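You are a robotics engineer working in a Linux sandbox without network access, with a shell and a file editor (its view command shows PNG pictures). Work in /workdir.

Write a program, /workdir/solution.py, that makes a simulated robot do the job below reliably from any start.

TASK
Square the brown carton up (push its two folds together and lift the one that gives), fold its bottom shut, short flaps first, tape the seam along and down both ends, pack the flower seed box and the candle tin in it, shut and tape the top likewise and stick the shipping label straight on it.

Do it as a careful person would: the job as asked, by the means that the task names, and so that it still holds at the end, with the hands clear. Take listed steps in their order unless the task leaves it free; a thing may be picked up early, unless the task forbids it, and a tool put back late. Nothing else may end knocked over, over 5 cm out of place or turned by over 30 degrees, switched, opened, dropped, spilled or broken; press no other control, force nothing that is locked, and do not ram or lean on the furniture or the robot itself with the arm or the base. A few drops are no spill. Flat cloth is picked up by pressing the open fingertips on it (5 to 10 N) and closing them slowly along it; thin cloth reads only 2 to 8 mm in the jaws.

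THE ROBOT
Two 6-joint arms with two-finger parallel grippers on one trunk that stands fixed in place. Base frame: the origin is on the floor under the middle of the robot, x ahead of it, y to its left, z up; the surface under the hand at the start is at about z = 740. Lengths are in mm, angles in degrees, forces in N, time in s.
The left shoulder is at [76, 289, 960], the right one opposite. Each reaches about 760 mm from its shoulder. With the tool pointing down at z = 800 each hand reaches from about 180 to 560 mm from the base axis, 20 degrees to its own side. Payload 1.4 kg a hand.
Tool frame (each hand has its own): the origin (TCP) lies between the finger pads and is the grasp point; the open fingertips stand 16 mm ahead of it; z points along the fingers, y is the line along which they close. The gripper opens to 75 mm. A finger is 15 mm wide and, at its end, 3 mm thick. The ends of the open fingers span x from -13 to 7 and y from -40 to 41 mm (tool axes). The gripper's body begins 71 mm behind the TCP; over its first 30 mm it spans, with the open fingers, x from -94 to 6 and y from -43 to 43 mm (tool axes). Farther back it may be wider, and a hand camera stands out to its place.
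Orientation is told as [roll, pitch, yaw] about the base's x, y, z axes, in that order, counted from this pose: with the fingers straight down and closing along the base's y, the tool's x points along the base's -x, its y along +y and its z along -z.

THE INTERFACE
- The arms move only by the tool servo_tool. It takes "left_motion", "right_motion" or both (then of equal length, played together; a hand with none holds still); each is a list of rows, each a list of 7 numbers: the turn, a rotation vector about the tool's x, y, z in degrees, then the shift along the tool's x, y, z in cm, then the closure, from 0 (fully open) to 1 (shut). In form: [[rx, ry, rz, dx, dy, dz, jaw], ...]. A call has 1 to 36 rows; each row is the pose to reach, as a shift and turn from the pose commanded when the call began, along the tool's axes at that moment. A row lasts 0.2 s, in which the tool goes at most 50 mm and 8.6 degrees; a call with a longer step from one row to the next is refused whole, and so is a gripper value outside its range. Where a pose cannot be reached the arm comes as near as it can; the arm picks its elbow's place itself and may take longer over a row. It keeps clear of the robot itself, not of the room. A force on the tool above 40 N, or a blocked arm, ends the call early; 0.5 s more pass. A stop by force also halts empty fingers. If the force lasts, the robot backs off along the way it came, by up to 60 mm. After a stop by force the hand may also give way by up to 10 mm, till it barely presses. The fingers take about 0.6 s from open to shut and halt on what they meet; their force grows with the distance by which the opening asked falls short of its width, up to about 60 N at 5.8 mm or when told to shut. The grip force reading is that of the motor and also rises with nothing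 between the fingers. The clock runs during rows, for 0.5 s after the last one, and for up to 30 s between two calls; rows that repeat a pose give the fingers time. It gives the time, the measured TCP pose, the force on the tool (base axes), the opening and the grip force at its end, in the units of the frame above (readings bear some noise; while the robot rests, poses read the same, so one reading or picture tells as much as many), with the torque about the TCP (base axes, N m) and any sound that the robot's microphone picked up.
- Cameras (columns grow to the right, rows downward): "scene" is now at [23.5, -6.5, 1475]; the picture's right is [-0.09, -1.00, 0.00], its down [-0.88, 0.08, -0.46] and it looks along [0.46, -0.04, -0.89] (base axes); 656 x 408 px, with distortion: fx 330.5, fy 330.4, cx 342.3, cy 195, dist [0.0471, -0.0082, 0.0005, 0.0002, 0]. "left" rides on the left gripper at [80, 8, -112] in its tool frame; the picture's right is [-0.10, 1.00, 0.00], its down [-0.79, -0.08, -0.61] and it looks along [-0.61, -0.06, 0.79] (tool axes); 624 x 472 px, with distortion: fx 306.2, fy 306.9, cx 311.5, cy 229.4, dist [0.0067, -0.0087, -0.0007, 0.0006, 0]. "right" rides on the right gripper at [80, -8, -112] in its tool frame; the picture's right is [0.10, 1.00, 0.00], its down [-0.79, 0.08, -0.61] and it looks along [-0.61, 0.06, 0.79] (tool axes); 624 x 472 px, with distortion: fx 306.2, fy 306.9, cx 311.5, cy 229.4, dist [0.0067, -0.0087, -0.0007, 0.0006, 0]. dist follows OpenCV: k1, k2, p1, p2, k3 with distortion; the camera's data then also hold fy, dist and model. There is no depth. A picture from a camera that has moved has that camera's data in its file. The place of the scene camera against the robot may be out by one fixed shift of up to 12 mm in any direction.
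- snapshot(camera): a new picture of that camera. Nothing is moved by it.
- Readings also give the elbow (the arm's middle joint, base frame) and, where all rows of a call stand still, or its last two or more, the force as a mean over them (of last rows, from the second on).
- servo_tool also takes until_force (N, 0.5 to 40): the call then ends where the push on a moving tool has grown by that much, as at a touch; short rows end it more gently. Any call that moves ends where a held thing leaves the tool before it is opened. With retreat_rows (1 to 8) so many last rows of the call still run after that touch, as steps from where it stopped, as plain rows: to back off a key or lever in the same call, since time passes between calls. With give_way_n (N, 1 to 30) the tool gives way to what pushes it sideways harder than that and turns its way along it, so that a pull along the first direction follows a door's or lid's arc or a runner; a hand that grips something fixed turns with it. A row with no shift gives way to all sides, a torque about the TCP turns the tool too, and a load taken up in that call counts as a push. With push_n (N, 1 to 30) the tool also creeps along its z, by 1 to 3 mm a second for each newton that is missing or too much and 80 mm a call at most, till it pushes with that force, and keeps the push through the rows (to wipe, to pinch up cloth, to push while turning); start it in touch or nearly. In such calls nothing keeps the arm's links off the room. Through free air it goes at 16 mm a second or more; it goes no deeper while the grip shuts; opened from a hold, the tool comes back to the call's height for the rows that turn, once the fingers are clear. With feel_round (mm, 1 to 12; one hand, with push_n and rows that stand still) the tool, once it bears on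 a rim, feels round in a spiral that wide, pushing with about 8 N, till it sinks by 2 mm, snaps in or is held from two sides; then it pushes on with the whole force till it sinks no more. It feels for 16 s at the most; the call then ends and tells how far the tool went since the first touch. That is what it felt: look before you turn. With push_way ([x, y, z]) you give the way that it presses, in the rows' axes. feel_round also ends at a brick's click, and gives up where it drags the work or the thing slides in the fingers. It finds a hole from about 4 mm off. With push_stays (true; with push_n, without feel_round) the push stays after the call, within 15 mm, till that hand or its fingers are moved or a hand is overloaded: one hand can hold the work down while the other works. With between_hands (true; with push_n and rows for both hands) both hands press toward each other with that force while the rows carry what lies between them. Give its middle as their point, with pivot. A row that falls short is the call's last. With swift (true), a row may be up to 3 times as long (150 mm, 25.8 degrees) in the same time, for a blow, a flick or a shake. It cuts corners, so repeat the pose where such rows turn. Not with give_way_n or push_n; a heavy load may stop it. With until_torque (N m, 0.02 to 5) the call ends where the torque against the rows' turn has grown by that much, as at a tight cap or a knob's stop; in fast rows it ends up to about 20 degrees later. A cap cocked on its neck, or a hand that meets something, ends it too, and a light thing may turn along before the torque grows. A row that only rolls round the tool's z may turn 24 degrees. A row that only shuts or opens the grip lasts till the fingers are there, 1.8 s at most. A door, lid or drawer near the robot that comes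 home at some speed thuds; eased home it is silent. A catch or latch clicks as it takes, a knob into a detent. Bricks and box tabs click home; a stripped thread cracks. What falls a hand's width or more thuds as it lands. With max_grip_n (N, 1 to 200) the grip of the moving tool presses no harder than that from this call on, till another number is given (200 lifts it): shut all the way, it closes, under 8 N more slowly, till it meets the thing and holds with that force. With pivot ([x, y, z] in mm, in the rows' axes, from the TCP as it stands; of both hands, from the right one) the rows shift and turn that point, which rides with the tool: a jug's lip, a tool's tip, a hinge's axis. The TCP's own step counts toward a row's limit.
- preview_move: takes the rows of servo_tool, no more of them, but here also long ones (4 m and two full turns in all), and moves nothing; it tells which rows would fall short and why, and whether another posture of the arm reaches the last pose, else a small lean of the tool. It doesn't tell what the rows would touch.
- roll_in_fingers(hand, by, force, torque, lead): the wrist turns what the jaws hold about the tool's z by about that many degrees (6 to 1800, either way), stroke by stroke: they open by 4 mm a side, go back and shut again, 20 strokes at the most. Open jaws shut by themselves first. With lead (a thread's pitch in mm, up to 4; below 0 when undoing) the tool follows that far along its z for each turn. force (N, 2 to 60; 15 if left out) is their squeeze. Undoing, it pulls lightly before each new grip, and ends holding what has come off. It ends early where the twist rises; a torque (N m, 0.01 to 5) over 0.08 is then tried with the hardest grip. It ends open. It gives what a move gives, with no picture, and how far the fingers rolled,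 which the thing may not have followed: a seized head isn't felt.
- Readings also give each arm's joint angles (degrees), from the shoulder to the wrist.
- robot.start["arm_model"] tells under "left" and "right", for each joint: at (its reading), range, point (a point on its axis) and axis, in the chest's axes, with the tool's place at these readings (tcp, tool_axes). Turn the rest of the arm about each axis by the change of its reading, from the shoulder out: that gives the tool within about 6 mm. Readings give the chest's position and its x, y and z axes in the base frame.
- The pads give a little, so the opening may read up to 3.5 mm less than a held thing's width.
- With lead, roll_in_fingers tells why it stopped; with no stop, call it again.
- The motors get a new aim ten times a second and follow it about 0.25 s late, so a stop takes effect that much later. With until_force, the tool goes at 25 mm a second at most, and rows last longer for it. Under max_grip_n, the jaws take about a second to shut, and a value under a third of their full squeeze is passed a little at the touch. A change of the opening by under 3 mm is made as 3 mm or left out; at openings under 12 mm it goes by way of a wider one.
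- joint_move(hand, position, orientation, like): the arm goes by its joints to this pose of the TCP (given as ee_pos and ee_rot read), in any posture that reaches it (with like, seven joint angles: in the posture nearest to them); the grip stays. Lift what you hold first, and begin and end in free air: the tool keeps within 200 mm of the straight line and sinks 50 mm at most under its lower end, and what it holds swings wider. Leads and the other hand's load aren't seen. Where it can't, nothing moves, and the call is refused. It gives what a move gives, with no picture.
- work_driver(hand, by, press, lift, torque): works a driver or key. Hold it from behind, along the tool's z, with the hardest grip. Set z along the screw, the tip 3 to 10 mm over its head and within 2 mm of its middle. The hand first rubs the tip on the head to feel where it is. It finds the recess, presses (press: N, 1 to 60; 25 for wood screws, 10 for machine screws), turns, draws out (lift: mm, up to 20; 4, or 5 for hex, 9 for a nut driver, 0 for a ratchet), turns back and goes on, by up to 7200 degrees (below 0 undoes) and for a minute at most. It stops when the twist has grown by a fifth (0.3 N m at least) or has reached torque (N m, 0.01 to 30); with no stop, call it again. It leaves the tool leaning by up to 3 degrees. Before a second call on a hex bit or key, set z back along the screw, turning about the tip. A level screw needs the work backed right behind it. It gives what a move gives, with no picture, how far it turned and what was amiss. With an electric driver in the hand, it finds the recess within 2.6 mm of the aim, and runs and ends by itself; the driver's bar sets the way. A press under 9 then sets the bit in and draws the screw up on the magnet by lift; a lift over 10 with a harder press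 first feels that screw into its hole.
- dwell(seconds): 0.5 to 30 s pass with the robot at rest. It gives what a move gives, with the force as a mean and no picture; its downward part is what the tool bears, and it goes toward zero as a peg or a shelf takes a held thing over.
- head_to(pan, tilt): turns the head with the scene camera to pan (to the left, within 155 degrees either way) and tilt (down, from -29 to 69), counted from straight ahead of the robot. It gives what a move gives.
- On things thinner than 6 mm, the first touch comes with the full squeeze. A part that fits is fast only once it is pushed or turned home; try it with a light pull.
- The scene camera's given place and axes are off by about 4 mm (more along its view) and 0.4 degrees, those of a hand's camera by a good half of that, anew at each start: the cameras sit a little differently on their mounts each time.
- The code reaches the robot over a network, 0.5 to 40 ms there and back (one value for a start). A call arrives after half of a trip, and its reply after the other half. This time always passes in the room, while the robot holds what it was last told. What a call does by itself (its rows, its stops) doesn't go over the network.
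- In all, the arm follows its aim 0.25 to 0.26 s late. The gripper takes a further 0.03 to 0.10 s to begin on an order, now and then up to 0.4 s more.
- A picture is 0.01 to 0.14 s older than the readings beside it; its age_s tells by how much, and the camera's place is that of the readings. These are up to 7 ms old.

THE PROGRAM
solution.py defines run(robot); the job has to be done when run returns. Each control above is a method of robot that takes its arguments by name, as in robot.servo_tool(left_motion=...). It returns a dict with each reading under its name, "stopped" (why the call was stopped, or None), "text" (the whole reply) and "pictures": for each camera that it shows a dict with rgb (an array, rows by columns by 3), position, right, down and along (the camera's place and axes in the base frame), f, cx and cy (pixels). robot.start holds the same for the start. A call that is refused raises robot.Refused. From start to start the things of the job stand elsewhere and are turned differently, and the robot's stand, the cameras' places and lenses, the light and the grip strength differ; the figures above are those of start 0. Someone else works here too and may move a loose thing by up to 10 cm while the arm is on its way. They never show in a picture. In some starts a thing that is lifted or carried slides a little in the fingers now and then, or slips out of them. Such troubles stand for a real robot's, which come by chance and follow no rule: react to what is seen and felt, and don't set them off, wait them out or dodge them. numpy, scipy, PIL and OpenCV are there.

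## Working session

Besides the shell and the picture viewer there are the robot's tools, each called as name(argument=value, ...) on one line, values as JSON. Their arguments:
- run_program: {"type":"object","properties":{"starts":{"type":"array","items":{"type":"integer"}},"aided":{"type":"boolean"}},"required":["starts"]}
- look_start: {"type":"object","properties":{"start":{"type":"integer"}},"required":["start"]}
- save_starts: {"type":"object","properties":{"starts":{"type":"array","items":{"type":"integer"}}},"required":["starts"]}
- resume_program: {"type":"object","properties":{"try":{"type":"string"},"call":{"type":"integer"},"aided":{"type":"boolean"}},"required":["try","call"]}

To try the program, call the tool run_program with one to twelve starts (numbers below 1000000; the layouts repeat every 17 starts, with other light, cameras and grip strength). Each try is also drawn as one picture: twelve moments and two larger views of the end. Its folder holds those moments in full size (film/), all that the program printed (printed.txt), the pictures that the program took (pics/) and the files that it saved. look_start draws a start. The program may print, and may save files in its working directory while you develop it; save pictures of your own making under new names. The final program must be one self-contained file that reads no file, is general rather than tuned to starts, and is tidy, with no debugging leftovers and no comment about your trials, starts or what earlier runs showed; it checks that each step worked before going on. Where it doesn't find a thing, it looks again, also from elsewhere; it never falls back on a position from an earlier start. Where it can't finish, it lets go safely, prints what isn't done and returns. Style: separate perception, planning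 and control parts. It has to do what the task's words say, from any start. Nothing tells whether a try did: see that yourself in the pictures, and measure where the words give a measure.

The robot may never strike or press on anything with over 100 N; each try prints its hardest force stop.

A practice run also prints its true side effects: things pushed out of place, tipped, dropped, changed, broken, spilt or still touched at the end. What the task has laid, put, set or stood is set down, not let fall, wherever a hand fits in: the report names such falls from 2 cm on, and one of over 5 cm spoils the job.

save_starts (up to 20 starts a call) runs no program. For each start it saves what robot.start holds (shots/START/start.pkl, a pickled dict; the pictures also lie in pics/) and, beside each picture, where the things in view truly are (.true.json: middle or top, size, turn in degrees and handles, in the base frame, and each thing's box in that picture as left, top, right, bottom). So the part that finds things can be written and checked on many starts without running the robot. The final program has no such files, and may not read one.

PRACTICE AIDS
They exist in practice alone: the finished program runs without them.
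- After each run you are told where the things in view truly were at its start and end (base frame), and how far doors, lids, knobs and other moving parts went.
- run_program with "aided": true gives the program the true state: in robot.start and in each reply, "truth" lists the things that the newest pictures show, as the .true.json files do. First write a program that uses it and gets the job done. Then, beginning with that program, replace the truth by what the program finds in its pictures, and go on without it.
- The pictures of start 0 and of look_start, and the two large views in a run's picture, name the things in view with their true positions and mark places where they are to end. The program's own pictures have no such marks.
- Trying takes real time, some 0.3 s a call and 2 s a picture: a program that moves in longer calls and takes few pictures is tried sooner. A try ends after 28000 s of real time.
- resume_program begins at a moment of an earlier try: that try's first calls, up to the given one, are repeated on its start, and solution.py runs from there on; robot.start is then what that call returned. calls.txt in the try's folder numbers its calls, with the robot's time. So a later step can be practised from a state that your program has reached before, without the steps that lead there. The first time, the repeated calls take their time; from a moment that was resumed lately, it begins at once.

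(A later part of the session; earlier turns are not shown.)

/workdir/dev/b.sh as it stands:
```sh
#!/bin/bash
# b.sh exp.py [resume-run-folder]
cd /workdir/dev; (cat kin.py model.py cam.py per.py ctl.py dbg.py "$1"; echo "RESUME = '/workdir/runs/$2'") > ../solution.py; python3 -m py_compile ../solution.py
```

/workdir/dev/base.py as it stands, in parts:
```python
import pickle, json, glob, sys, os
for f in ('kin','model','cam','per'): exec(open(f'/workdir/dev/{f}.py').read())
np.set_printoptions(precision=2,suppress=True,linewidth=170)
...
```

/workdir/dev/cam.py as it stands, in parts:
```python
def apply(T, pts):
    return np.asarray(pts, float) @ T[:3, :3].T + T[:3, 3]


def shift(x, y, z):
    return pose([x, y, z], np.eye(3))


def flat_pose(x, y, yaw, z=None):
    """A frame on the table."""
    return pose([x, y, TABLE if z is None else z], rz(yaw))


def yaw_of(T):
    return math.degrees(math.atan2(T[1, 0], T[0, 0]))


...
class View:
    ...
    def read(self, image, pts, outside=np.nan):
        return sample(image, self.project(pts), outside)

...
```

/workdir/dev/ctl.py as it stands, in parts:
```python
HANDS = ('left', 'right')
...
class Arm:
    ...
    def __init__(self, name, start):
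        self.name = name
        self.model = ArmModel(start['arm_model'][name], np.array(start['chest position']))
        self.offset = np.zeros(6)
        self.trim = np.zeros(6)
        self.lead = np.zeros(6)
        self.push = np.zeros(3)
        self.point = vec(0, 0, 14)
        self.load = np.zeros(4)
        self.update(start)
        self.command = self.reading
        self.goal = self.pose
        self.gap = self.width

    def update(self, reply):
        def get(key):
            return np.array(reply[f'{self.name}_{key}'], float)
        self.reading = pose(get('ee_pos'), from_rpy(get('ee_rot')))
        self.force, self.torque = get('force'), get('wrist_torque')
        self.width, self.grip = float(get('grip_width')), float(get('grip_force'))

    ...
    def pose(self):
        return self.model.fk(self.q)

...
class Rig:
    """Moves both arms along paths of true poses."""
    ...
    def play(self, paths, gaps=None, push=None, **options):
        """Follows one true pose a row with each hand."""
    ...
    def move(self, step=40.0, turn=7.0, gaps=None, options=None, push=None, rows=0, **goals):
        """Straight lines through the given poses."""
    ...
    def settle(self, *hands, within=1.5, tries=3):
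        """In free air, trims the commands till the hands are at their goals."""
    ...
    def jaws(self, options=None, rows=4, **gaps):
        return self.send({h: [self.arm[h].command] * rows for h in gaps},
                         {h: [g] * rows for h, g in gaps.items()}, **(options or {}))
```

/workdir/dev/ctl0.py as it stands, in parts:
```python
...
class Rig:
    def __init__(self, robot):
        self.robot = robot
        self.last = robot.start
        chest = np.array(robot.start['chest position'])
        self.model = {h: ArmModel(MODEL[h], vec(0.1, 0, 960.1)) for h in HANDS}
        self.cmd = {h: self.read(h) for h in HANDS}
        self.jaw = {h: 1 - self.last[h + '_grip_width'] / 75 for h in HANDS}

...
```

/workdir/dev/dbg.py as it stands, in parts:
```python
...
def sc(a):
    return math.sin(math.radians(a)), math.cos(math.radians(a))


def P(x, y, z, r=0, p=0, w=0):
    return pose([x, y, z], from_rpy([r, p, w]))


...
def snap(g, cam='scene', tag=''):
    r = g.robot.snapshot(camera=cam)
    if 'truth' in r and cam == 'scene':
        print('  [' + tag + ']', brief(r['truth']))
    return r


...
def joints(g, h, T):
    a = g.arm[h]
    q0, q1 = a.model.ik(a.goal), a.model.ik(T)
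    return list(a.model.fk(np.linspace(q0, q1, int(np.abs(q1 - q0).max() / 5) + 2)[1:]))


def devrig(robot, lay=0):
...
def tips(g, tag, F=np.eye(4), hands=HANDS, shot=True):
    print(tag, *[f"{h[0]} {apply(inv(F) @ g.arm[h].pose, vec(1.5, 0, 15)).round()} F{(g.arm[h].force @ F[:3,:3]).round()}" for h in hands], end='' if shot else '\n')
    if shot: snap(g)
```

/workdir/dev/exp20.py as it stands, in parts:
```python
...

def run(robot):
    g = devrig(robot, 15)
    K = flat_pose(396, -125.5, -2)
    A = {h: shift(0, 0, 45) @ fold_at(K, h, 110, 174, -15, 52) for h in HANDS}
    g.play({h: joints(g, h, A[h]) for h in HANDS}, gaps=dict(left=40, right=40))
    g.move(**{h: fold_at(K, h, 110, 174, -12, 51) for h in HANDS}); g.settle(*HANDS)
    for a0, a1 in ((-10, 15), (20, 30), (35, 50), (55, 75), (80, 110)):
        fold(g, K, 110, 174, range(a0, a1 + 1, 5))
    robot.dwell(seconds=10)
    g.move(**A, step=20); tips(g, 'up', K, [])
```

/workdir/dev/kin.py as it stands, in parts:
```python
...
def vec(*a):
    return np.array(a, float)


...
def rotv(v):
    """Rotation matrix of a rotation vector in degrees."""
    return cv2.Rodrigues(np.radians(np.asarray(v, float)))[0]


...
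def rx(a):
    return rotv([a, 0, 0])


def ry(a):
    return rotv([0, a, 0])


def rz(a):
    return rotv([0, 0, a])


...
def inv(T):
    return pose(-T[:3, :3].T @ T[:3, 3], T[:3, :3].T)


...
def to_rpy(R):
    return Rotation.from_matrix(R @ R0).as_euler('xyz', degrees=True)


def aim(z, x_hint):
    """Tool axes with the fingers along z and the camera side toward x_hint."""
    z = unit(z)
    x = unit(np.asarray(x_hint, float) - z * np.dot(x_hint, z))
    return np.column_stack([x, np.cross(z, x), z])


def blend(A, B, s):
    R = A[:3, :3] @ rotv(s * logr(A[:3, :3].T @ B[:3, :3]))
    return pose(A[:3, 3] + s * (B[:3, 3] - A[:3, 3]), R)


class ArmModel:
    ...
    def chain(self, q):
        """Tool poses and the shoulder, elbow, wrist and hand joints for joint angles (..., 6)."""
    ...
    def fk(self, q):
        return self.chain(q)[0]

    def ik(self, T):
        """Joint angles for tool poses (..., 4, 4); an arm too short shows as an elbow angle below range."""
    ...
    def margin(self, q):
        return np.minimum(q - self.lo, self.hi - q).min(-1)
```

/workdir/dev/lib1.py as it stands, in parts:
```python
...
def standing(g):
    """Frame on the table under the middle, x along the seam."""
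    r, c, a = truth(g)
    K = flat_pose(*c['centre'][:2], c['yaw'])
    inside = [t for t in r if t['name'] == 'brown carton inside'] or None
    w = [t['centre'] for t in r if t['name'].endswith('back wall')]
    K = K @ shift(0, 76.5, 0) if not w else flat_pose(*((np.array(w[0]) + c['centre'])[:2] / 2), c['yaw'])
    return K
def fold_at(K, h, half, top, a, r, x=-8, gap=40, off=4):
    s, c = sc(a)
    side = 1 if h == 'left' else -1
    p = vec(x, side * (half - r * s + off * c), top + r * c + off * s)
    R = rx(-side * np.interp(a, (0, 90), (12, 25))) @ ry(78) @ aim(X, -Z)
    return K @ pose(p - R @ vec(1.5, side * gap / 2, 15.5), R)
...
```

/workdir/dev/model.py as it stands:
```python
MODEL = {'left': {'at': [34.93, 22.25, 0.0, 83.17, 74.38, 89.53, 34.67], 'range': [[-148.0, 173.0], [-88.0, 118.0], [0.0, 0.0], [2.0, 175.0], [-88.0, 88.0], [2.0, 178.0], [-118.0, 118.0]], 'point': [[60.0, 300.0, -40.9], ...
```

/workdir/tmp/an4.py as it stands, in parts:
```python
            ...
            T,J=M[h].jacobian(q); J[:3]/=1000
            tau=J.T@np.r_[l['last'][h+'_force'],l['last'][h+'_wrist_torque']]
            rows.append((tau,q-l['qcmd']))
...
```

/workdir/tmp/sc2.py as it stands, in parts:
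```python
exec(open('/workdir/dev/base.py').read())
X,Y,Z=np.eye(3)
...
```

resume_program(try="runs/032_start15", call=59, aided=true)

```text
start 15: the program ran to its end; ended at 106 s after 17 calls; force stops 0; side effects: none; picture: runs/034_start15/film.png
truly, at the start (base frame, mm): brown carton middle [369.0, -47.0, 742.0], turned -66.0 degrees; flower seed box middle [374.0, 279.0, 760.0], turned -20.0 degrees; brown carton inside top [329.0, -65.0, 818.0], turned -66.0 degrees; candle tin middle [447.0, 159.0, 761.0], turned -176.0 degrees; shipping label middle [537.0, 191.0, 815.0], turned -100.0 degrees; brown carton left bottom flap middle [277.0, -50.0, 748.0], turned to 0.0 degrees (shut 90.0, open 0.0); brown carton front bottom flap middle [288.0, -84.0, 742.0], turned to 0.0 degrees (shut 90.0, open 0.0); brown carton left wall middle [355.0, -15.0, 748.0], turned to 2.0 degrees (shut 90.0, open 0.0); brown carton left top flap middle [432.0, 20.0, 748.0], turned to 0.0 degrees (shut 90.0, open 0.0); brown carton back bottom flap middle [350.0, -220.0, 751.0], turned to 0.0 degrees (shut 90.0, open 0.0); brown carton front top flap middle [450.0, -10.0, 742.0], turned to 0.0 degrees (shut 90.0, open 0.0); brown carton back wall middle [431.0, -183.0, 751.0], turned to 178.0 degrees (shut 90.0, open 0.0); brown carton back top flap middle [512.0, -147.0, 751.0], turned to 0.0 degrees (shut 90.0, open 0.0); spare tape roll middle [385.0, 405.0, 764.0], turned -90.0 degrees; label feeder middle [563.0, 186.0, 777.0], turned -100.0 degrees; spare printer roll middle [605.0, 375.0, 780.0], turned -90.0 degrees
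truly, at the end (base frame, mm): brown carton middle [320.0, -122.0, 866.0], turned -93.0 degrees; flower seed box middle [374.0, 279.0, 760.0], turned -20.0 degrees; brown carton inside top [397.0, -126.0, 911.0], turned -93.0 degrees; candle tin middle [447.0, 159.0, 761.0], turned -176.0 degrees; shipping label middle [537.0, 191.0, 815.0], turned -100.0 degrees; brown carton left bottom flap middle [399.0, -49.0, 935.0], turned to 55.8 degrees (shut 90.0, open 0.0); brown carton right bottom flap middle [394.0, -211.0, 937.0], turned to 50.8 degrees (shut 90.0, open 0.0); brown carton front bottom flap middle [319.0, -122.0, 955.0], turned to -1.5 degrees (shut 90.0, open 0.0); brown carton back bottom flap middle [474.0, -136.0, 955.0], turned to -1.5 degrees (shut 90.0, open 0.0); brown carton left wall middle [402.0, -17.0, 866.0], turned to 87.4 degrees (shut 90.0, open 0.0); brown carton right wall middle [392.0, -241.0, 866.0], turned to 87.4 degrees (shut 90.0, open 0.0); brown carton back wall middle [473.0, -136.0, 866.0], turned to 92.6 degrees (shut 90.0, open 0.0); brown carton left top flap middle [402.0, -17.0, 782.0], turned to 0.0 degrees (shut 90.0, open 0.0); brown carton right top flap middle [391.0, -241.0, 782.0], turned to -0.0 degrees (shut 90.0, open 0.0); brown carton front top flap middle [320.0, -122.0, 778.0], turned to 0.5 degrees (shut 90.0, open 0.0); brown carton back top flap middle [472.0, -136.0, 778.0], turned to 1.1 degrees (shut 90.0, open 0.0)
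truly, parts that move: brown carton left bottom flap turns from 90 (shut) to 0 (open) degrees: 0 at the start, 0 to 94.9 on the way, 55.8 at the end; brown carton front bottom flap turns from 90 (shut) to 0 (open) degrees: 0 at the start, -2.4 to 0.1 on the way, -1.5 at the end; brown carton left wall turns from 90 (shut) to 0 (open) degrees: 2 at the start, 2 to 87.4 on the way, 87.4 at the end; brown carton left top flap turns from 90 (shut) to 0 (open) degrees: 0 at the start, 0 to 0 on the way, 0 at the end; brown carton back bottom flap turns from 90 (shut) to 0 (open) degrees: 0 at the start, -3.1 to 6.9 on the way, -1.5 at the end; brown carton front top flap turns from 90 (shut) to 0 (open) degrees: 0 at the start, 0 to 1.4 on the way, 0.5 at the end; brown carton back wall turns from 90 (shut) to 0 (open) degrees: 178 at the start, 92.6 to 178 on the way, 92.6 at the end; brown carton back top flap turns from 90 (shut) to 0 (open) degrees: 0 at the start, 0 to 1.1 on the way, 1.1 at the end
 15 l [-2.  9. -0.] F[-2.  4. -0.] r [ 1. -3.  7.] F[ 0. -2.  0.]  [] LB=6 Lw=84 RB=8 carton [318, -116, 866] y-91 t90;
 30 l [-1. 16. -1.] F[2. 3. 5.] r [ 1. -9.  7.] F[-1. -3.  1.]  [] LB=12 Lw=84 RB=14 carton [318, -116, 866] y-91 t90;
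 50 l [-1. 25.  4.] F[2. 3. 6.] r [ 3. -9. 10.] F[ 1. -4.  4.]  [] LB=19 Lw=84 RB=30 carton [318, -116, 866] y-91 t90;
 75 l [-1. 17. 11.] F[1. 4. 4.] r [ 4. -4. 13.] F[-0. -3.  3.]  [] BB=-3 FB=-2 LB=50 Lw=85 RB=55 carton [319, -118, 866] y-92 t90;
 110 l [ 2.  4. 12.] F[1. 1. 4.] r [ 3.  2. 15.] F[ 0. -2.  3.]  [] LB=95 Lw=87 RB=87 carton [320, -122, 866] y-93 t90;
up  [] LB=56 Lw=87 RB=51 carton [320, -122, 866] y-93 t90;
```

```bash
cd /workdir/dev
python3 - <<'E'
s=open('lib1.py').read()
s=s[:s.index('def fold_at(')]
s+='''def fold_at(K, h, half, top, a, r, gap, lean, x=-8, off=4):
    s, c = sc(a)
    side = 1 if h == 'left' else -1
    p = vec(x, side * (half - r * s + off * c), top + r * c + off * s)
    R = rx(-side * np.interp(a, (0, 90), (12, lean))) @ ry(78) @ aim(X, -Z)
    return K @ pose(p - R @ vec(1.5, side * gap / 2, 15.5), R)
def fold(g, K, half, top, r, end, force, lean, gaps, wait):
    def at(h, a): return fold_at(K, h, half, top, a, r, np.interp(a, (68, 85), gaps), lean)
    A = {h: shift(0, 0, 45) @ at(h, -15) for h in HANDS}
    g.play({h: joints(g, h, A[h]) for h in HANDS}, gaps=dict(left=gaps[0], right=gaps[0]))
    g.move(**{h: at(h, -12) for h in HANDS}); g.settle(*HANDS)
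    for a0, a1, f in ((-10, 0, 0), (3, 15, 0.8), (20, 40, 1), (45, 65, 0.9), (70, end, 0.9)):
        angles = np.linspace(a0, a1, int((a1 - a0) / 5) + 2)
        s, c = sc(a1)
        gap = np.interp(angles, (68, 85), gaps)
        g.play({h: [at(h, a) for a in angles] for h in HANDS}, gaps=dict(left=gap, right=gap),
               push={h: f * force * K[:3, :3] @ vec(0, -side * c, -s) for h, side in zip(HANDS, (1, -1))})
        if a1 > 0: print(a1, *[f"{h[0]} {(g.arm[h].pose[:3, 3] - g.arm[h].goal[:3, 3]).round()} F{g.arm[h].force.round()}" for h in HANDS], end=''); snap(g)
    g.robot.dwell(seconds=wait)
    g.move(**{h: shift(0, 0, 15) @ g.arm[h].goal for h in HANDS}, rows=3, push=dict(left=0 * Z, right=0 * Z))
    g.move(**A, step=20); tips(g, 'up', K, [])
def turn(g, K, to, half, top):
    """Takes the near flap from above and turns the carton on the table."""
    def at(F, up): return F @ pose((-half, 0, top + 58 + up), ry(90) @ aim(X, -Y))
    g.play(dict(right=joints(g, 'right', at(K, 45))), gaps=dict(right=35)); g.settle('right')
    g.move(right=at(K, 0), step=15); g.jaws(right=0, rows=5, options=dict(max_grip_n=15))
    g.play(dict(right=[at(blend(K, to, s), 0) for s in np.linspace(0, 1, 17)[1:]])); print(g.right.q, g.right.width)
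    g.jaws(right=25); g.move(right=at(to, 42), step=20); tips(g, 'turned', hands=[])
'''
open('lib1.py','w').write(s)
open('exp20.py','w').write(s+'''
def run(robot):
    g = devrig(robot, 15)
    K = flat_pose(396, -125.5, -2)
    fold(g, K, 110, 174, 50, 115, 4, 25, (40, 40), 10)
    g.move(left=P(300, 150, 1000, 0, -20, -20))
    K = standing(g) @ pose((0, 0, 0), rz(90))
    turn(g, K, flat_pose(410, -140, -90), 76.5, 177)
    K = standing(g) @ pose((0, 0, 0), rz(180)); print(K[:3, 3], yaw_of(K))
    fold(g, K, 75, 177, 44, 92, 6, 30, (38, 10), 10)
''')
E
./b.sh exp20.py 032_start15
```

```text
(no output)
```

resume_program(try="runs/032_start15", call=59, aided=true)

```text
start 15: the program ran to its end; ended at 157 s after 47 calls; force stops 0; side effects: wo carton back bottom is still touched; picture: runs/035_start15/film.png
truly, at the start (base frame, mm): brown carton middle [369.0, -47.0, 742.0], turned -66.0 degrees; flower seed box middle [374.0, 279.0, 760.0], turned -20.0 degrees; brown carton inside top [329.0, -65.0, 818.0], turned -66.0 degrees; candle tin middle [447.0, 159.0, 761.0], turned -176.0 degrees; shipping label middle [537.0, 191.0, 815.0], turned -100.0 degrees; brown carton left bottom flap middle [277.0, -50.0, 748.0], turned to 0.0 degrees (shut 90.0, open 0.0); brown carton front bottom flap middle [288.0, -84.0, 742.0], turned to 0.0 degrees (shut 90.0, open 0.0); brown carton left wall middle [355.0, -15.0, 748.0], turned to 2.0 degrees (shut 90.0, open 0.0); brown carton left top flap middle [432.0, 20.0, 748.0], turned to 0.0 degrees (shut 90.0, open 0.0); brown carton back bottom flap middle [350.0, -220.0, 751.0], turned to 0.0 degrees (shut 90.0, open 0.0); brown carton front top flap middle [450.0, -10.0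, 742.0], turned to 0.0 degrees (shut 90.0, open 0.0); brown carton back wall middle [431.0, -183.0, 751.0], turned to 178.0 degrees (shut 90.0, open 0.0); brown carton back top flap middle [512.0, -147.0, 751.0], turned to 0.0 degrees (shut 90.0, open 0.0); spare tape roll middle [385.0, 405.0, 764.0], turned -90.0 degrees; label feeder middle [563.0, 186.0, 777.0], turned -100.0 degrees; spare printer roll middle [605.0, 375.0, 780.0], turned -90.0 degrees
truly, at the end (base frame, mm): brown carton middle [507.0, -117.0, 916.0], turned 154.0 degrees; candle tin middle [447.0, 159.0, 761.0], turned -176.0 degrees; shipping label middle [537.0, 191.0, 815.0], turned -100.0 degrees; brown carton back bottom flap middle [449.0, -262.0, 1012.0], turned to -11.2 degrees (shut 90.0, open 0.0); brown carton back wall middle [438.0, -254.0, 925.0], turned to 91.8 degrees (shut 90.0, open 0.0); brown carton right bottom flap middle [412.0, -153.0, 999.0], turned to 56.0 degrees (shut 90.0, open 0.0); brown carton front top flap middle [493.0, -116.0, 828.0], turned to 0.7 degrees (shut 90.0, open 0.0); brown carton right wall middle [373.0, -138.0, 937.0], turned to 88.2 degrees (shut 90.0, open 0.0); brown carton right top flap middle [360.0, -137.0, 853.0], turned to -0.0 degrees (shut 90.0, open 0.0); brown carton front bottom flap middle [521.0, -119.0, 1003.0], turned to 1.3 degrees (shut 90.0, open 0.0); brown carton left bottom flap middle [552.0, -219.0, 971.0], turned to 64.4 degrees (shut 90.0, open 0.0); brown carton back top flap middle [424.0, -253.0, 837.0], turned to -0.8 degrees (shut 90.0, open 0.0); brown carton left wall middle [573.0, -233.0, 903.0], turned to 88.2 degrees (shut 90.0, open 0.0); brown carton left top flap middle [558.0, -232.0, 820.0],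 turned to 1.4 degrees (shut 90.0, open 0.0); label feeder middle [563.0, 186.0, 777.0], turned -100.0 degrees; leaflet middle [715.0, -206.0, 873.0], turned -89.0 degrees
truly, parts that move: brown carton left bottom flap turns from 90 (shut) to 0 (open) degrees: 0 at the start, 0 to 109.2 on the way, 64.4 at the end; brown carton front bottom flap turns from 90 (shut) to 0 (open) degrees: 0 at the start, -3.6 to 5.3 on the way, 1.3 at the end; brown carton left wall turns from 90 (shut) to 0 (open) degrees: 2 at the start, 2 to 90.3 on the way, 88.2 at the end; brown carton left top flap turns from 90 (shut) to 0 (open) degrees: 0 at the start, 0 to 2.4 on the way, 1.4 at the end; brown carton back bottom flap turns from 90 (shut) to 0 (open) degrees: 0 at the start, -18.9 to 6.9 on the way, -11.2 at the end; brown carton front top flap turns from 90 (shut) to 0 (open) degrees: 0 at the start, 0 to 1.4 on the way, 0.7 at the end; brown carton back wall turns from 90 (shut) to 0 (open) degrees: 178 at the start, 89.7 to 178 on the way, 91.8 at the end; brown carton back top flap turns from 90 (shut) to 0 (open) degrees: 0 at the start, -3.3 to 0.8 on the way, -0.8 at the end
15 l [-0.  2. -1.] F[-1.  5. -1.] r [ 2.  2. 10.] F[ 2. -5.  4.]  [] LB=10 Lw=83 RB=15 carton [319, -119, 866] y-91 t90;
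40 l [-1.  6. -2.] F[2. 4. 6.] r [ 4.  1. 10.] F[ 0. -3.  4.]  [] LB=32 Lw=83 RB=33 carton [319, -119, 866] y-91 t90;
65 l [-1.  9.  4.] F[1. 3. 6.] r [ 4.  3. 11.] F[ 2. -2.  5.]  [] BB=-4 FB=-4 LB=51 Lw=84 RB=53 carton [319, -120, 866] y-91 t90;
115 l [2. 5. 5.] F[-1. -1.  4.] r [1. 7. 7.] F[1. 1. 3.]  [] LB=109 Lw=87 RB=98 carton [318, -124, 866] y-92 t90;
up  [] LB=65 Lw=87 RB=58 carton [318, -124, 866] y-92 t90;
UNREACHABLE right [ 41.9  14.6  78.   87.4  93.7 -48.2]
UNREACHABLE right [33.  49.2 34.  96.7 93.7 30.9]
[24.2 46.6 37.1 87.7 87.7 36.4] 3.3
UNREACHABLE right [ 33.   58.3   7.3 114.3  93.7  30.9]
turned  [] LB=65 Lw=89 RB=58 carton [482, -69, 866] y165 t90;
[ 461. -143.  740.] -15.000000000000021
UNREACHABLE left [38.  53.3 13.6 95.6 88.4 23.3]
UNREACHABLE right [ 31.2  53.8  15.2 109.7  93.2  30.4]
UNREACHABLE left [ 39.6  74.2 -10.   99.2  85.7  27.1]
UNREACHABLE left [ 40.5  75.1 -11.9 100.1  85.9  28. ]
UNREACHABLE left [ 40.5  75.1 -11.8  99.8  85.4  28.1]
15 l [-34.  29. -88.] F[3. 5. 0.] r [-11. -40.  -4.] F[-1. -6.  0.]  [] BB=5 FB=4 LB=65 Lw=90 RB=58 carton [489, -102, 869] y169 t91;
UNREACHABLE left [ 40.7  74.7 -10.5  97.3  82.5  29.2]
40 l [-34.  48. -83.] F[ 2.  8. -1.] r [-13. -51.   0.] F[-2. -8.  4.]  [] BB=5 FB=4 LB=65 Lw=90 RB=58 carton [489, -97, 869] y170 t91;
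UNREACHABLE left [40.8 73.9 -6.5 91.8 78.2 30.8]
65 l [-30.  62. -67.] F[ 0.  8. -2.] r [-10. -61.  -5.] F[-2. -7.  5.]  [] BB=5 FB=5 LB=65 Lw=90 RB=58 carton [491, -91, 871] y171 t92;
UNREACHABLE left [40.3 72.5  0.  84.2 73.8 32. ]
92 l [-12.  50. -36.] F[-0.  6.  1.] r [ -6. -55.   4.] F[-3. -5.  9.]  [] BB=-12 BT=-3 FB=-2 LB=65 LT=2 Lw=86 RB=58 carton [513, -86, 874] y168 t93;
UNREACHABLE left [ 39.4  75.3 -20.2 108.4  85.6  26.9]
STOP stopped in row 5 (right hand): the held thing left the tool; the commanded pose is now the measured one
up  [] BB=-11 LB=64 Lw=88 RB=56 carton [507, -117, 916] y154 t87;
```

```bash
cd /workdir/dev; cat > dry.py <<'E'
"""dry.py lib.py 'code': kinematic dry run, prints joint margins"""
import sys
for f in ('kin','model','cam','per','ctl','dbg'): exec(open(f'/workdir/dev/{f}.py').read())
exec(open('/workdir/dev/' + sys.argv[1]).read())
class Fake:
    def __init__(s):
        s.T = dict(left=P(320, 200, 960), right=P(300, -300, 960)); s.start = s.reply(); s.start.update({'arm_model': MODEL, 'chest position': [0.1, 0, 960.1]})
    def reply(s):
        d = dict(time_s=0, stopped=None)
        for h, T in s.T.items(): d.update({h + '_ee_pos': T[:3, 3], h + '_ee_rot': to_rpy(T[:3, :3]), h + '_force': np.zeros(3), h + '_wrist_torque': np.zeros(3), h + '_grip_width': 5, h + '_grip_force': 0})
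        return d
    def servo_tool(s, **k):
        for h in HANDS:
            if h + '_motion' in k:
                r = np.array(k[h + '_motion'][-1]); s.T[h] = s.T[h] @ pose(r[3:6] * 10, rotv(r[:3]))
        return s.reply()
    def __getattr__(s, n): return lambda **k: s.reply()
g = Rig(Fake())
WORST = {}
play = g.play
def logged(paths, *a, **k):
    for h, p in paths.items():
        q = g.arm[h].model.ik(np.array(p)); m = g.arm[h].model.margin(q)
        if m.min() < WORST.get(h, (99,))[0]: WORST[h] = (m.min(), q[m.argmin()].round(), np.array(p)[m.argmin()][:3, 3].round())
    return play(paths, *a, **k)
g.play = logged
g.settle = lambda *a, **k: None
real_print = print
def print(*a, **k): pass
def snap(*a, **k): pass
def tips(*a, **k): pass
def show(tag=''):
    real_print(tag, *[f'{h[0]} {w[0]:.0f} q{w[1]} at{w[2]}' for h, w in WORST.items()]); WORST.clear()
exec(sys.argv[2])
E
python3 - <<'E'
s=open('lib1.py').read()
s=s.replace("def at(F, up): return F @ pose((-half, 0, top + 58 + up), ry(90) @ aim(X, -Y))","def at(F, up): return F @ pose((-half, -0.5 * up, top + 56 + up), rx(28) @ ry(90) @ aim(X, -Y))")
s=s.replace("ry(78) @ aim(X, -Z)","ry(PITCH) @ aim(X, -Z)").replace("A = {h: shift(0, 0, 45) @ at(h, -15) for h in HANDS}","A = {h: shift(0, 0, 40) @ at(h, -15) for h in HANDS}")
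s+="PITCH = 70\n"
open('lib1.py','w').write(s)
E
python3 dry.py lib1.py "
for x,y in ((390,-130),(440,-130),(390,-190),(440,-190)):
    K=flat_pose(x,y,0)
    fold(g, K, 110, 174, 50, 115, 4, 25, (40, 40), 10); show('short')
    turn(g, K, flat_pose(x,y,-90), 76.5, 177); show('turn')
    fold(g, K, 75, 177, 44, 92, 6, 30, (38, 10), 10); show('long')
"
```

```text
short l 17 q[21. 13. 93. 71. 91. 21.] at[335. 177. 966.] r 20 q[  2.   2. 103.  68.  87.   3.] at[ 328. -281.  976.]
turn r 16 q[ 23.  -2.  98.  72.  64. -64.] at[ 314. -152. 1018.]
long l 16 q[47. 35. 51. 72. 97. 47.] at[ 378.  -55. 1017.] r 25 q[ 38.  13.  82.  63. 105.  35.] at[ 375.  -77. 1015.]
short l 13 q[39. 40. 42. 75. 94. 40.] at[ 428.  -20. 1020.] r 24 q[ 4. 13. 82. 64. 80.  8.] at[ 428. -240. 1020.]
turn r 13 q[ 20.   9.  87.  75.  64. -68.] at[ 364. -152. 1018.]
long l -0 q[42. 56. 13. 88. 95. 43.] at[ 428.  -55. 1017.] r 24 q[ 33.  22.  71.  64. 103.  31.] at[ 425.  -80. 1015.]
short l 2 q[43. 53. 18. 86. 95. 45.] at[ 418.  -61. 1018.] r 23 q[-7.  2. 94. 65. 76. -2.] at[ 378. -300. 1020.]
turn r 9 q[ 11.  -4. 100.  79.  63. -78.] at[ 314. -212. 1018.]
long l -3 q[51. 59.  9. 91. 98. 52.] at[ 378. -115. 1017.] r 25 q[-0.  1. 96. 63. 79.  4.] at[ 378. -265. 1017.]
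short l -3 q[44. 60.  6. 91. 96. 45.] at[ 428.  -80. 1020.] r 22 q[-6. 13. 81. 66. 77. -1.] at[ 428. -300. 1020.]
turn r 8 q[  9.   7.  88.  80.  62. -80.] at[ 364. -212. 1018.]
long l -7 q[47. 67. -4. 95. 97. 48.] at[ 428. -115. 1017.] r 24 q[-0. 12. 83. 64. 79.  4.] at[ 428. -265. 1017.]
```

```bash
cd /workdir/dev; python3 - <<'E'
s=open('lib1.py').read()
s=s.replace("ry(PITCH)","ry(70 if half > 100 else 58)").replace("PITCH = 70\n","")
open('lib1.py','w').write(s)
open('exp20.py','w').write(s+'''
def run(robot):
    g = devrig(robot, 15)
    K = flat_pose(396, -125.5, -2)
    fold(g, K, 110, 174, 50, 120, 4, 25, (40, 40), 10)
    g.move(left=P(300, 150, 1000, 0, -20, -20))
    K = standing(g) @ pose((0, 0, 0), rz(90))
    turn(g, K, flat_pose(410, -130, -90), 76.5, 177)
    K = standing(g) @ pose((0, 0, 0), rz(180)); print(K[:3, 3], yaw_of(K))
    fold(g, K, 75, 177, 44, 92, 6, 30, (38, 10), 10)
''')
E
python3 dry.py lib1.py "
for x,y in ((440,-130),(440,-190)):
    fold(g, flat_pose(x,y,0), 75, 177, 44, 92, 6, 30, (38, 10), 10); show('long')
"; ./b.sh exp20.py 032_start15
```

```text
long l 18 q[21. 13. 93. 70. 92. 21.] at[341. 179. 964.] r 21 q[  2.   3. 105.  67.  89.   3.] at[ 323. -288.  963.]
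long l 8 q[ 51.  58.  12.  80. 107.  49.] at[ 425. -115. 1016.] r 41 q[  0.   1. 100.  47.  80.   7.] at[ 425. -265. 1016.]
```

resume_program(try="runs/032_start15", call=59, aided=true)

```text
start 15: the program ran to its end; ended at 154 s after 48 calls; force stops 0; side effects: wo carton back bottom is still touched; wo carton front bottom is still touched; picture: runs/036_start15/film.png
truly, at the start (base frame, mm): brown carton middle [369.0, -47.0, 742.0], turned -66.0 degrees; flower seed box middle [374.0, 279.0, 760.0], turned -20.0 degrees; brown carton inside top [329.0, -65.0, 818.0], turned -66.0 degrees; candle tin middle [447.0, 159.0, 761.0], turned -176.0 degrees; shipping label middle [537.0, 191.0, 815.0], turned -100.0 degrees; brown carton left bottom flap middle [277.0, -50.0, 748.0], turned to 0.0 degrees (shut 90.0, open 0.0); brown carton front bottom flap middle [288.0, -84.0, 742.0], turned to 0.0 degrees (shut 90.0, open 0.0); brown carton left wall middle [355.0, -15.0, 748.0], turned to 2.0 degrees (shut 90.0, open 0.0); brown carton left top flap middle [432.0, 20.0, 748.0], turned to 0.0 degrees (shut 90.0, open 0.0); brown carton back bottom flap middle [350.0, -220.0, 751.0], turned to 0.0 degrees (shut 90.0, open 0.0); brown carton front top flap middle [450.0, -10.0, 742.0], turned to 0.0 degrees (shut 90.0, open 0.0); brown carton back wall middle [431.0, -183.0, 751.0], turned to 178.0 degrees (shut 90.0, open 0.0); brown carton back top flap middle [512.0, -147.0, 751.0], turned to 0.0 degrees (shut 90.0, open 0.0); spare tape roll middle [385.0, 405.0, 764.0], turned -90.0 degrees; label feeder middle [563.0, 186.0, 777.0], turned -100.0 degrees; spare printer roll middle [605.0, 375.0, 780.0], turned -90.0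 degrees
truly, at the end (base frame, mm): brown carton middle [406.0, -40.0, 930.0], turned 179.0 degrees; flower seed box middle [374.0, 279.0, 760.0], turned -20.0 degrees; brown carton inside top [405.0, -120.0, 967.0], turned 179.0 degrees; candle tin middle [447.0, 159.0, 761.0], turned -176.0 degrees; shipping label middle [537.0, 191.0, 815.0], turned -100.0 degrees; brown carton back bottom flap middle [396.0, -178.0, 998.0], turned to 36.0 degrees (shut 90.0, open 0.0); brown carton front bottom flap middle [406.0, -43.0, 1019.0], turned to -8.4 degrees (shut 90.0, open 0.0); brown carton back wall middle [396.0, -192.0, 915.0], turned to 93.5 degrees (shut 90.0, open 0.0); brown carton right bottom flap middle [288.0, -123.0, 1007.0], turned to -0.9 degrees (shut 90.0, open 0.0); brown carton right wall middle [289.0, -115.0, 923.0], turned to 86.5 degrees (shut 90.0, open 0.0); brown carton left bottom flap middle [514.0, -126.0, 1007.0], turned to -1.4 degrees (shut 90.0, open 0.0); brown carton front top flap middle [406.0, -31.0, 842.0], turned to 0.3 degrees (shut 90.0, open 0.0); brown carton left wall middle [513.0, -117.0, 923.0], turned to 86.5 degrees (shut 90.0, open 0.0); brown carton back top flap middle [396.0, -183.0, 827.0], turned to 1.0 degrees (shut 90.0, open 0.0); brown carton right top flap middle [289.0, -106.0, 838.0], turned to -0.0 degrees (shut 90.0, open 0.0); brown carton left top flap middle [513.0, -109.0, 838.0], turned to 0.0 degrees (shut 90.0, open 0.0)
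truly, parts that move: brown carton left bottom flap turns from 90 (shut) to 0 (open) degrees: 0 at the start, -1.6 to 1.5 on the way, -1.4 at the end; brown carton front bottom flap turns from 90 (shut) to 0 (open) degrees: 0 at the start, -16 to 13.2 on the way, -8.4 at the end; brown carton left wall turns from 90 (shut) to 0 (open) degrees: 2 at the start, 2 to 89.1 on the way, 86.5 at the end; brown carton left top flap turns from 90 (shut) to 0 (open) degrees: 0 at the start, 0 to 0 on the way, 0 at the end; brown carton back bottom flap turns from 90 (shut) to 0 (open) degrees: 0 at the start, 0 to 65.7 on the way, 36 at the end; brown carton front top flap turns from 90 (shut) to 0 (open) degrees: 0 at the start, -3.9 to 1.4 on the way, 0.3 at the end; brown carton back wall turns from 90 (shut) to 0 (open) degrees: 178 at the start, 90.9 to 178 on the way, 93.5 at the end; brown carton back top flap turns from 90 (shut) to 0 (open) degrees: 0 at the start, 0 to 5.8 on the way, 1 at the end
15 l [ -2. -18.   2.] F[-1.  3. -0.] r [-1. 17.  9.] F[0. 0. 1.]  [] Lw=84 carton [312, -154, 866] y-87 t90;
40 l [ -7. -11.  -8.] F[-1.  1. -0.] r [-5. 13.  5.] F[ 0. -0. -0.]  [] Lw=84 carton [311, -167, 866] y-87 t90;
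65 l [ -8.  -1. -14.] F[-1. -0.  0.] r [-8.  7. -0.] F[ 1. -1.  0.]  [] Lw=84 carton [311, -172, 866] y-86 t90;
120 l [-4.  3. 13.] F[-2.  0. 10.] r [-11.  -4.  -5.] F[-2. -0.  1.]  [] BT=2 LB=-2 Lw=84 carton [314, -172, 866] y-86 t90;
up  [] Lw=84 carton [313, -166, 866] y-87 t90;
[ 38.   21.5  78.7  56.2 105.4  35.5] 2.6
turned  [] Lw=84 carton [410, -42, 866] y179 t90;
[ 400.5 -118.5  740. ] -1.0000000000000029
15 l [-0.  4. -3.] F[0. 6. 4.] r [0. 1. 9.] F[-0. -6.  3.]  [] BB=13 FB=10 Lw=82 carton [411, -43, 866] y180 t90;
40 l [-0. 15.  3.] F[1. 6. 7.] r [-0.  1.  7.] F[-1. -6.  5.]  [] BB=36 BT=3 FB=13 FT=-2 Lw=82 RB=-2 carton [411, -46, 866] y180 t90;
65 l [  1.  31. -11.] F[1. 5. 4.] r [-1. -2.  7.] F[ 0. -4.  8.]  [] BB=56 FB=4 FT=-4 Lw=82 RB=-7 carton [412, -49, 866] y180 t90;
STOP stopped in row 6 (left hand): the held thing left the tool; the commanded pose is now the measured one
92 l [0. 0. 0.] F[-1.  1.  4.] r [0. 0. 0.] F[-0. -1.  4.]  [] BB=66 FB=-16 FT=-2 Lw=89 carton [412, -60, 866] y-177 t90;
up  [] BB=36 FB=-8 Lw=86 carton [406, -40, 930] y179 t96;
```

```bash
cd /workdir/dev; python3 - <<'E'
import pickle
L=pickle.load(open('/workdir/tmp/lay.pkl','rb'))
seen=set()
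for s,ts in L.items():
    for t in ts:
        if t['name'] not in seen or t['name']=='leaflet':
            seen.add(t['name']); print(s,t['name'],t['centre'],t['size'],t['yaw'],t.get('tilt'),t.get('foot_top_z'))
E
cat > plan.py <<'E'
def hand_shape(gap):
    """Balls (x, y, z, radius) in the tool frame that cover the hand."""
    balls = []
    for z, back, thick in ((15, -3, 3), (0, -20, 7), (-18, -40, 13), (-35, -60, 19), (-55, -80, 26), (-72, -90, 28)):
        for side in (-1, 1):
            balls += [(x, side * (gap / 2 + thick / 2), z, 1) for x in np.linspace(back, 6, 2 - back // 35)[1:-1]]
            balls += [(x, side * (gap / 2 + t), z, 1) for x in (back, 6) for t in (0, thick)]
    balls += [(x, y, z, 2) for x in (-92, -44, 4) for y in (-41, 0, 41) for z in (-74, -92)]
    balls += [(-44, 0, z, 33) for z in (-110, -140)]
    balls += [(x, 0, -115, 10) for x in (5, 25, 45, 65)] + [(88, y, -116, 17) for y in (-6, 6)]
    return np.array(balls, float)


def arm_shape(model, q, balls):
    """Balls in the base frame that cover an arm and what its tool carries, for joint angles (..., 6)."""
    T, joints = model.chain(q)
    tool = np.einsum('...ij,nj->...ni', T[..., :3, :3], balls[:, :3]) + T[..., None, :3, 3]
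    weights, radii = [], []
    for link, shares, radius in ((0, (0.4, 0.7, 1), 55), (1, (0.25, 0.5, 0.75, 1), 45), (2, (0.5, 1), 42)):
        for s in shares:
            weights.append(np.eye(4)[link] * (1 - s) + np.eye(4)[link + 1] * s)
            radii.append(radius)
    return np.concatenate([tool, np.array(weights) @ joints], -2), np.r_[balls[:, 3], radii]


class Block:
    """A box-shaped obstacle between two corners given in its frame."""

    def __init__(self, frame, low, high):
        self.back = inv(frame @ shift(*(vec(*low) + vec(*high)) / 2))
        self.half = np.abs(vec(*high) - vec(*low)) / 2

    def distance(self, points):
        d = np.abs(apply(self.back, points)) - self.half
        return np.linalg.norm(np.maximum(d, 0), axis=-1) + np.minimum(d.max(-1), 0)


class Balls:
    """An obstacle made of balls."""

    def __init__(self, centres, radii):
        self.centres, self.radii = centres, radii

    def distance(self, points):
        square = (points ** 2).sum(-1)[..., None] - 2 * points @ self.centres.T + (self.centres ** 2).sum(-1)
        return (np.sqrt(np.maximum(square, 0)) - self.radii).min(-1)


def coarse_arm(model, q, gap, carried=()):
    """An arm as an obstacle for the other one."""
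    half = gap / 2
    balls = [(x, side * (half + y), z, r) for x, y, z, r in ((-3, 2, 4, 14), (-15, 5, -25, 25), (-55, 8, -62, 36), (-15, 8, -65, 32))
             for side in (-1, 1)]
    balls += [(-44, 0, -105, 45), (-44, 0, -140, 36), (20, 0, -115, 14), (50, 0, -115, 14), (88, 0, -116, 25), *carried]
    return Balls(*arm_shape(model, q, np.array(balls, float)))


def clearance(model, q, balls, obstacles):
    """Least distance of the arm from the obstacles, for joint angles (..., 6)."""
    centres, radii = arm_shape(model, q, balls)
    return np.min([(o.distance(centres) - radii).min(-1) for o in obstacles], 0)


def find_route(arm, q0, q1, balls, obstacles, margin=25.0):
    """Joint angles of a free way from q0 to q1 and by how much it misses the margin; a cross-entropy search."""
    model = arm.model
    ends = np.minimum(clearance(model, np.array([q0, q1]), balls, obstacles) - 1, margin)
    places = model.fk(np.array([q0, q1]))[:, :3, 3]
    knots = vec(0, 0.12, 0.37, 0.63, 0.88, 1)
    spread = np.array([np.interp(np.linspace(0, 1, 33), knots, w) for w in np.eye(6)]).T
    straight = q0 + knots[:, None] * (q1 - q0)
    low, high = model.lo + arm.offset + 4, model.hi + arm.offset - 4

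    def judge(ways):
        q = spread @ ways
        away = np.linalg.norm(model.fk(q)[..., None, :3, 3] - places, axis=-1)
        need = np.minimum((ends + 0.25 * away).min(-1), margin)
        short = np.maximum(need - clearance(model, q, balls, obstacles), 0)
        return short.max(-1), np.sqrt((np.diff(ways, axis=-2) ** 2).sum((-1, -2))) + 4 * short.sum(-1) + 10 * short.max(-1)

    best, (miss, cost) = straight, judge(straight)
    random = np.random.default_rng(0)
    for width in (12, 25, 40):
        mean, sigma = straight[1:-1], np.full((4, 6), float(width))
        for _ in range(12):
            if miss < 1 and (_ == 0 or _ > 6):
                break
            noise = 0.7 * random.normal(size=(40, 4, 6)) + 0.7 * random.normal(size=(40, 1, 6))
            ways = np.repeat(straight[None], 40, 0)
            ways[:, 1:-1] = np.clip(mean + sigma * noise, low, high)
            ways[0] = best
            misses, costs = judge(ways)
            order = np.argsort(costs)[:7]
            best, miss, cost = ways[order[0]], misses[order[0]], costs[order[0]]
            mean, sigma = ways[order, 1:-1].mean(0), 0.5 * sigma + 0.5 * ways[order, 1:-1].std(0)
    return best, miss


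def rows_along(model, way, step=40.0, turn=7.0):
    """Tool poses, one a row, along a way given by joint angles."""
    fine = np.concatenate([np.linspace(a, b, 20, endpoint=False) for a, b in zip(way, way[1:])] + [way[-1:]])
    T = model.fk(fine)
    turned = np.degrees(np.linalg.norm(np.diff(T[:, :3, :3], axis=0), axis=(1, 2)) / math.sqrt(2))
    effort = np.maximum(np.linalg.norm(np.diff(T[:, :3, 3], axis=0), axis=1) / step, turned / turn)
    effort = np.r_[0, np.cumsum(np.maximum(effort, np.abs(np.diff(fine, axis=0)).max(1) / (1.3 * turn)) + 1e-6)]
    marks = np.linspace(0, effort[-1], math.ceil(effort[-1]) + 1)[1:]
    return list(model.fk(np.column_stack([np.interp(marks, effort, column) for column in fine.T])))
E
cat >> dbg.py <<'E'


I4 = np.eye(4)
ROOM = [Block(I4, (150, -1000, 600), (1000, 1000, 825)), Block(pose((640, 0, 740), ry(28)), (0, -1000, 0), (300, 1000, 320)), Block(I4, (-150, -1000, 0), (135, 1000, 935)), Block(I4, (-100, -80, 900), (60, 80, 1550))]
CARRIED = dict(left=[], right=[])


def goto(g, h, T, *more, gap=None, step=40, turn=7):
    a, o = g.arm[h], g.arm['left' if h == 'right' else 'right']
    gap = a.gap if gap is None else gap
    balls = np.vstack([hand_shape(max(gap, a.gap))] + CARRIED[h])
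    way, miss = find_route(a, a.model.ik(a.goal), a.model.ik(T), balls, [*ROOM[:2], *more, coarse_arm(o.model, o.model.ik(o.goal), o.gap, CARRIED[o.name])])
    if miss > 3: print('ROUTE MISS', h, round(miss), T[:3, 3])
    g.play({h: rows_along(a.model, way, step, turn)}, gaps={h: gap})
E
sed -i 's/cat kin.py model.py cam.py per.py ctl.py dbg.py/cat kin.py model.py cam.py per.py plan.py ctl.py dbg.py/' b.sh; sed -i "s/'per','ctl','dbg'/'per','plan','ctl','dbg'/" dry.py
python3 - <<'E'
s=open('lib1.py').read()
s=s.replace("""    g.play({h: joints(g, h, A[h]) for h in HANDS}, gaps=dict(left=gaps[0], right=gaps[0]))
""","""    for h in HANDS: goto(g, h, A[h], Block(K, (-80 if half > 100 else -115, -half - 5, 0), (80 if half > 100 else 115, half + 5, top + 78)), gap=gaps[0])
    g.settle(*HANDS, tries=1)
""")
s=s.replace("g.play(dict(right=joints(g, 'right', at(K, 45))), gaps=dict(right=35)); g.settle('right')","goto(g, 'right', at(K, 50), Block(K, (-80, -115, 0), (80, 115, top + 78)), gap=35); g.settle('right')")
open('lib1.py','w').write(s)
e=open('exp20.py').read()
open('exp20.py','w').write(s+e[e.index('\ndef run('):])
E
time python3 dry.py lib1.py "
print=real_print
g.move(left=P(400,150,890))
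K=flat_pose(400,-125,0)
fold(g, K, 110, 174, 50, 115, 4, 25, (40, 40), 10); show('short')
g.move(left=P(300, 150, 1000, 0, -20, -20))
turn(g, K, flat_pose(410,-130,-90), 76.5, 177); show('turn')
fold(g, K, 75, 177, 44, 92, 6, 30, (38, 10), 10); show('long')
" | grep -E 'ROUTE|short|turn|long'; ./b.sh exp20.py 032_start15
```

```text
0 brown carton [381.0, -168.0, 742.0] [220.0, 101.0, 4.0] -89.0 0 [740.0, 743.0]
0 flower seed box [248.0, -14.0, 760.0] [85.0, 42.0, 40.0] 103.0 0 [740.0, 780.0]
0 candle tin [320.0, 88.0, 761.0] [55.0, 55.0, 42.0] -126.0 0 [740.0, 782.0]
0 shipping label [522.0, 143.0, 815.0] [76.0, 114.0, 0.0] -114.0 0 [814.0, 816.0]
0 label feeder [546.0, 132.0, 777.0] [120.0, 118.0, 75.0] -114.0 0 [740.0, 815.0]
0 spare tape roll [335.0, 405.0, 764.0] [98.0, 98.0, 48.0] -90.0 0 [740.0, 788.0]
0 spare printer roll [555.0, 375.0, 780.0] [92.0, 92.0, 80.0] -90.0 0 [740.0, 820.0]
2 leaflet [770.0, -277.0, 873.0] [420.0, 193.0, 265.0] -84.0 0 [740.0, 1005.0]
8 leaflet [736.0, -281.0, 873.0] [420.0, 193.0, 265.0] -84.0 0 [740.0, 1005.0]
13 leaflet [674.0, -318.0, 873.0] [420.0, 193.0, 265.0] -101.0 0 [740.0, 1005.0]
15 l [ -0. -22.   2.] F[0. 0. 0.] r [-3. 15. -1.] F[0. 0. 0.]40 l [ -7. -14. -13.] F[0. 0. 0.] r [-8. 12. -9.] F[0. 0. 0.]65 l [ -9.  -1. -13.] F[0. 0. 0.] r [-10.   4. -14.] F[0. 0. 0.]115 l [ -9.  21. -27.] F[0. 0. 0.] r [-10. -12. -18.] F[0. 0. 0.]short l 20 q[19. 18. 94. 68. 90. 19.] at[347. 183. 937.] r 20 q[ -2.   3. 102.  68.  90.  -0.] at[ 330. -312.  972.]
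turn l 23 q[40. 21. 73. 65. 95. 37.] at[ 370.   18. 1016.] r 13 q[ 17.  -7.  85.  75.  71. -27.] at[ 326. -183. 1103.]
15 l [ -7. -27.   1.] F[0. 0. 0.] r [-6. 21. -4.] F[0. 0. 0.]40 l [-15. -18.  -8.] F[0. 0. 0.] r [-16.  16. -15.] F[0. 0. 0.]65 l [-15.   4. -23.] F[0. 0. 0.] r [-19.   0. -24.] F[0. 0. 0.]92 l [-17.  23. -37.] F[0. 0. 0.] r [-22. -11. -30.] F[0. 0. 0.]long l 28 q[36. -1. 99. 60. 96. 18.] at[ 320.  120. 1007.] r 29 q[ 34.  13.  83.  59. 103.  33.] at[ 395.  -90. 1018.]
real	0m2.628s
user	0m2.490s
sys	0m0.241s
```

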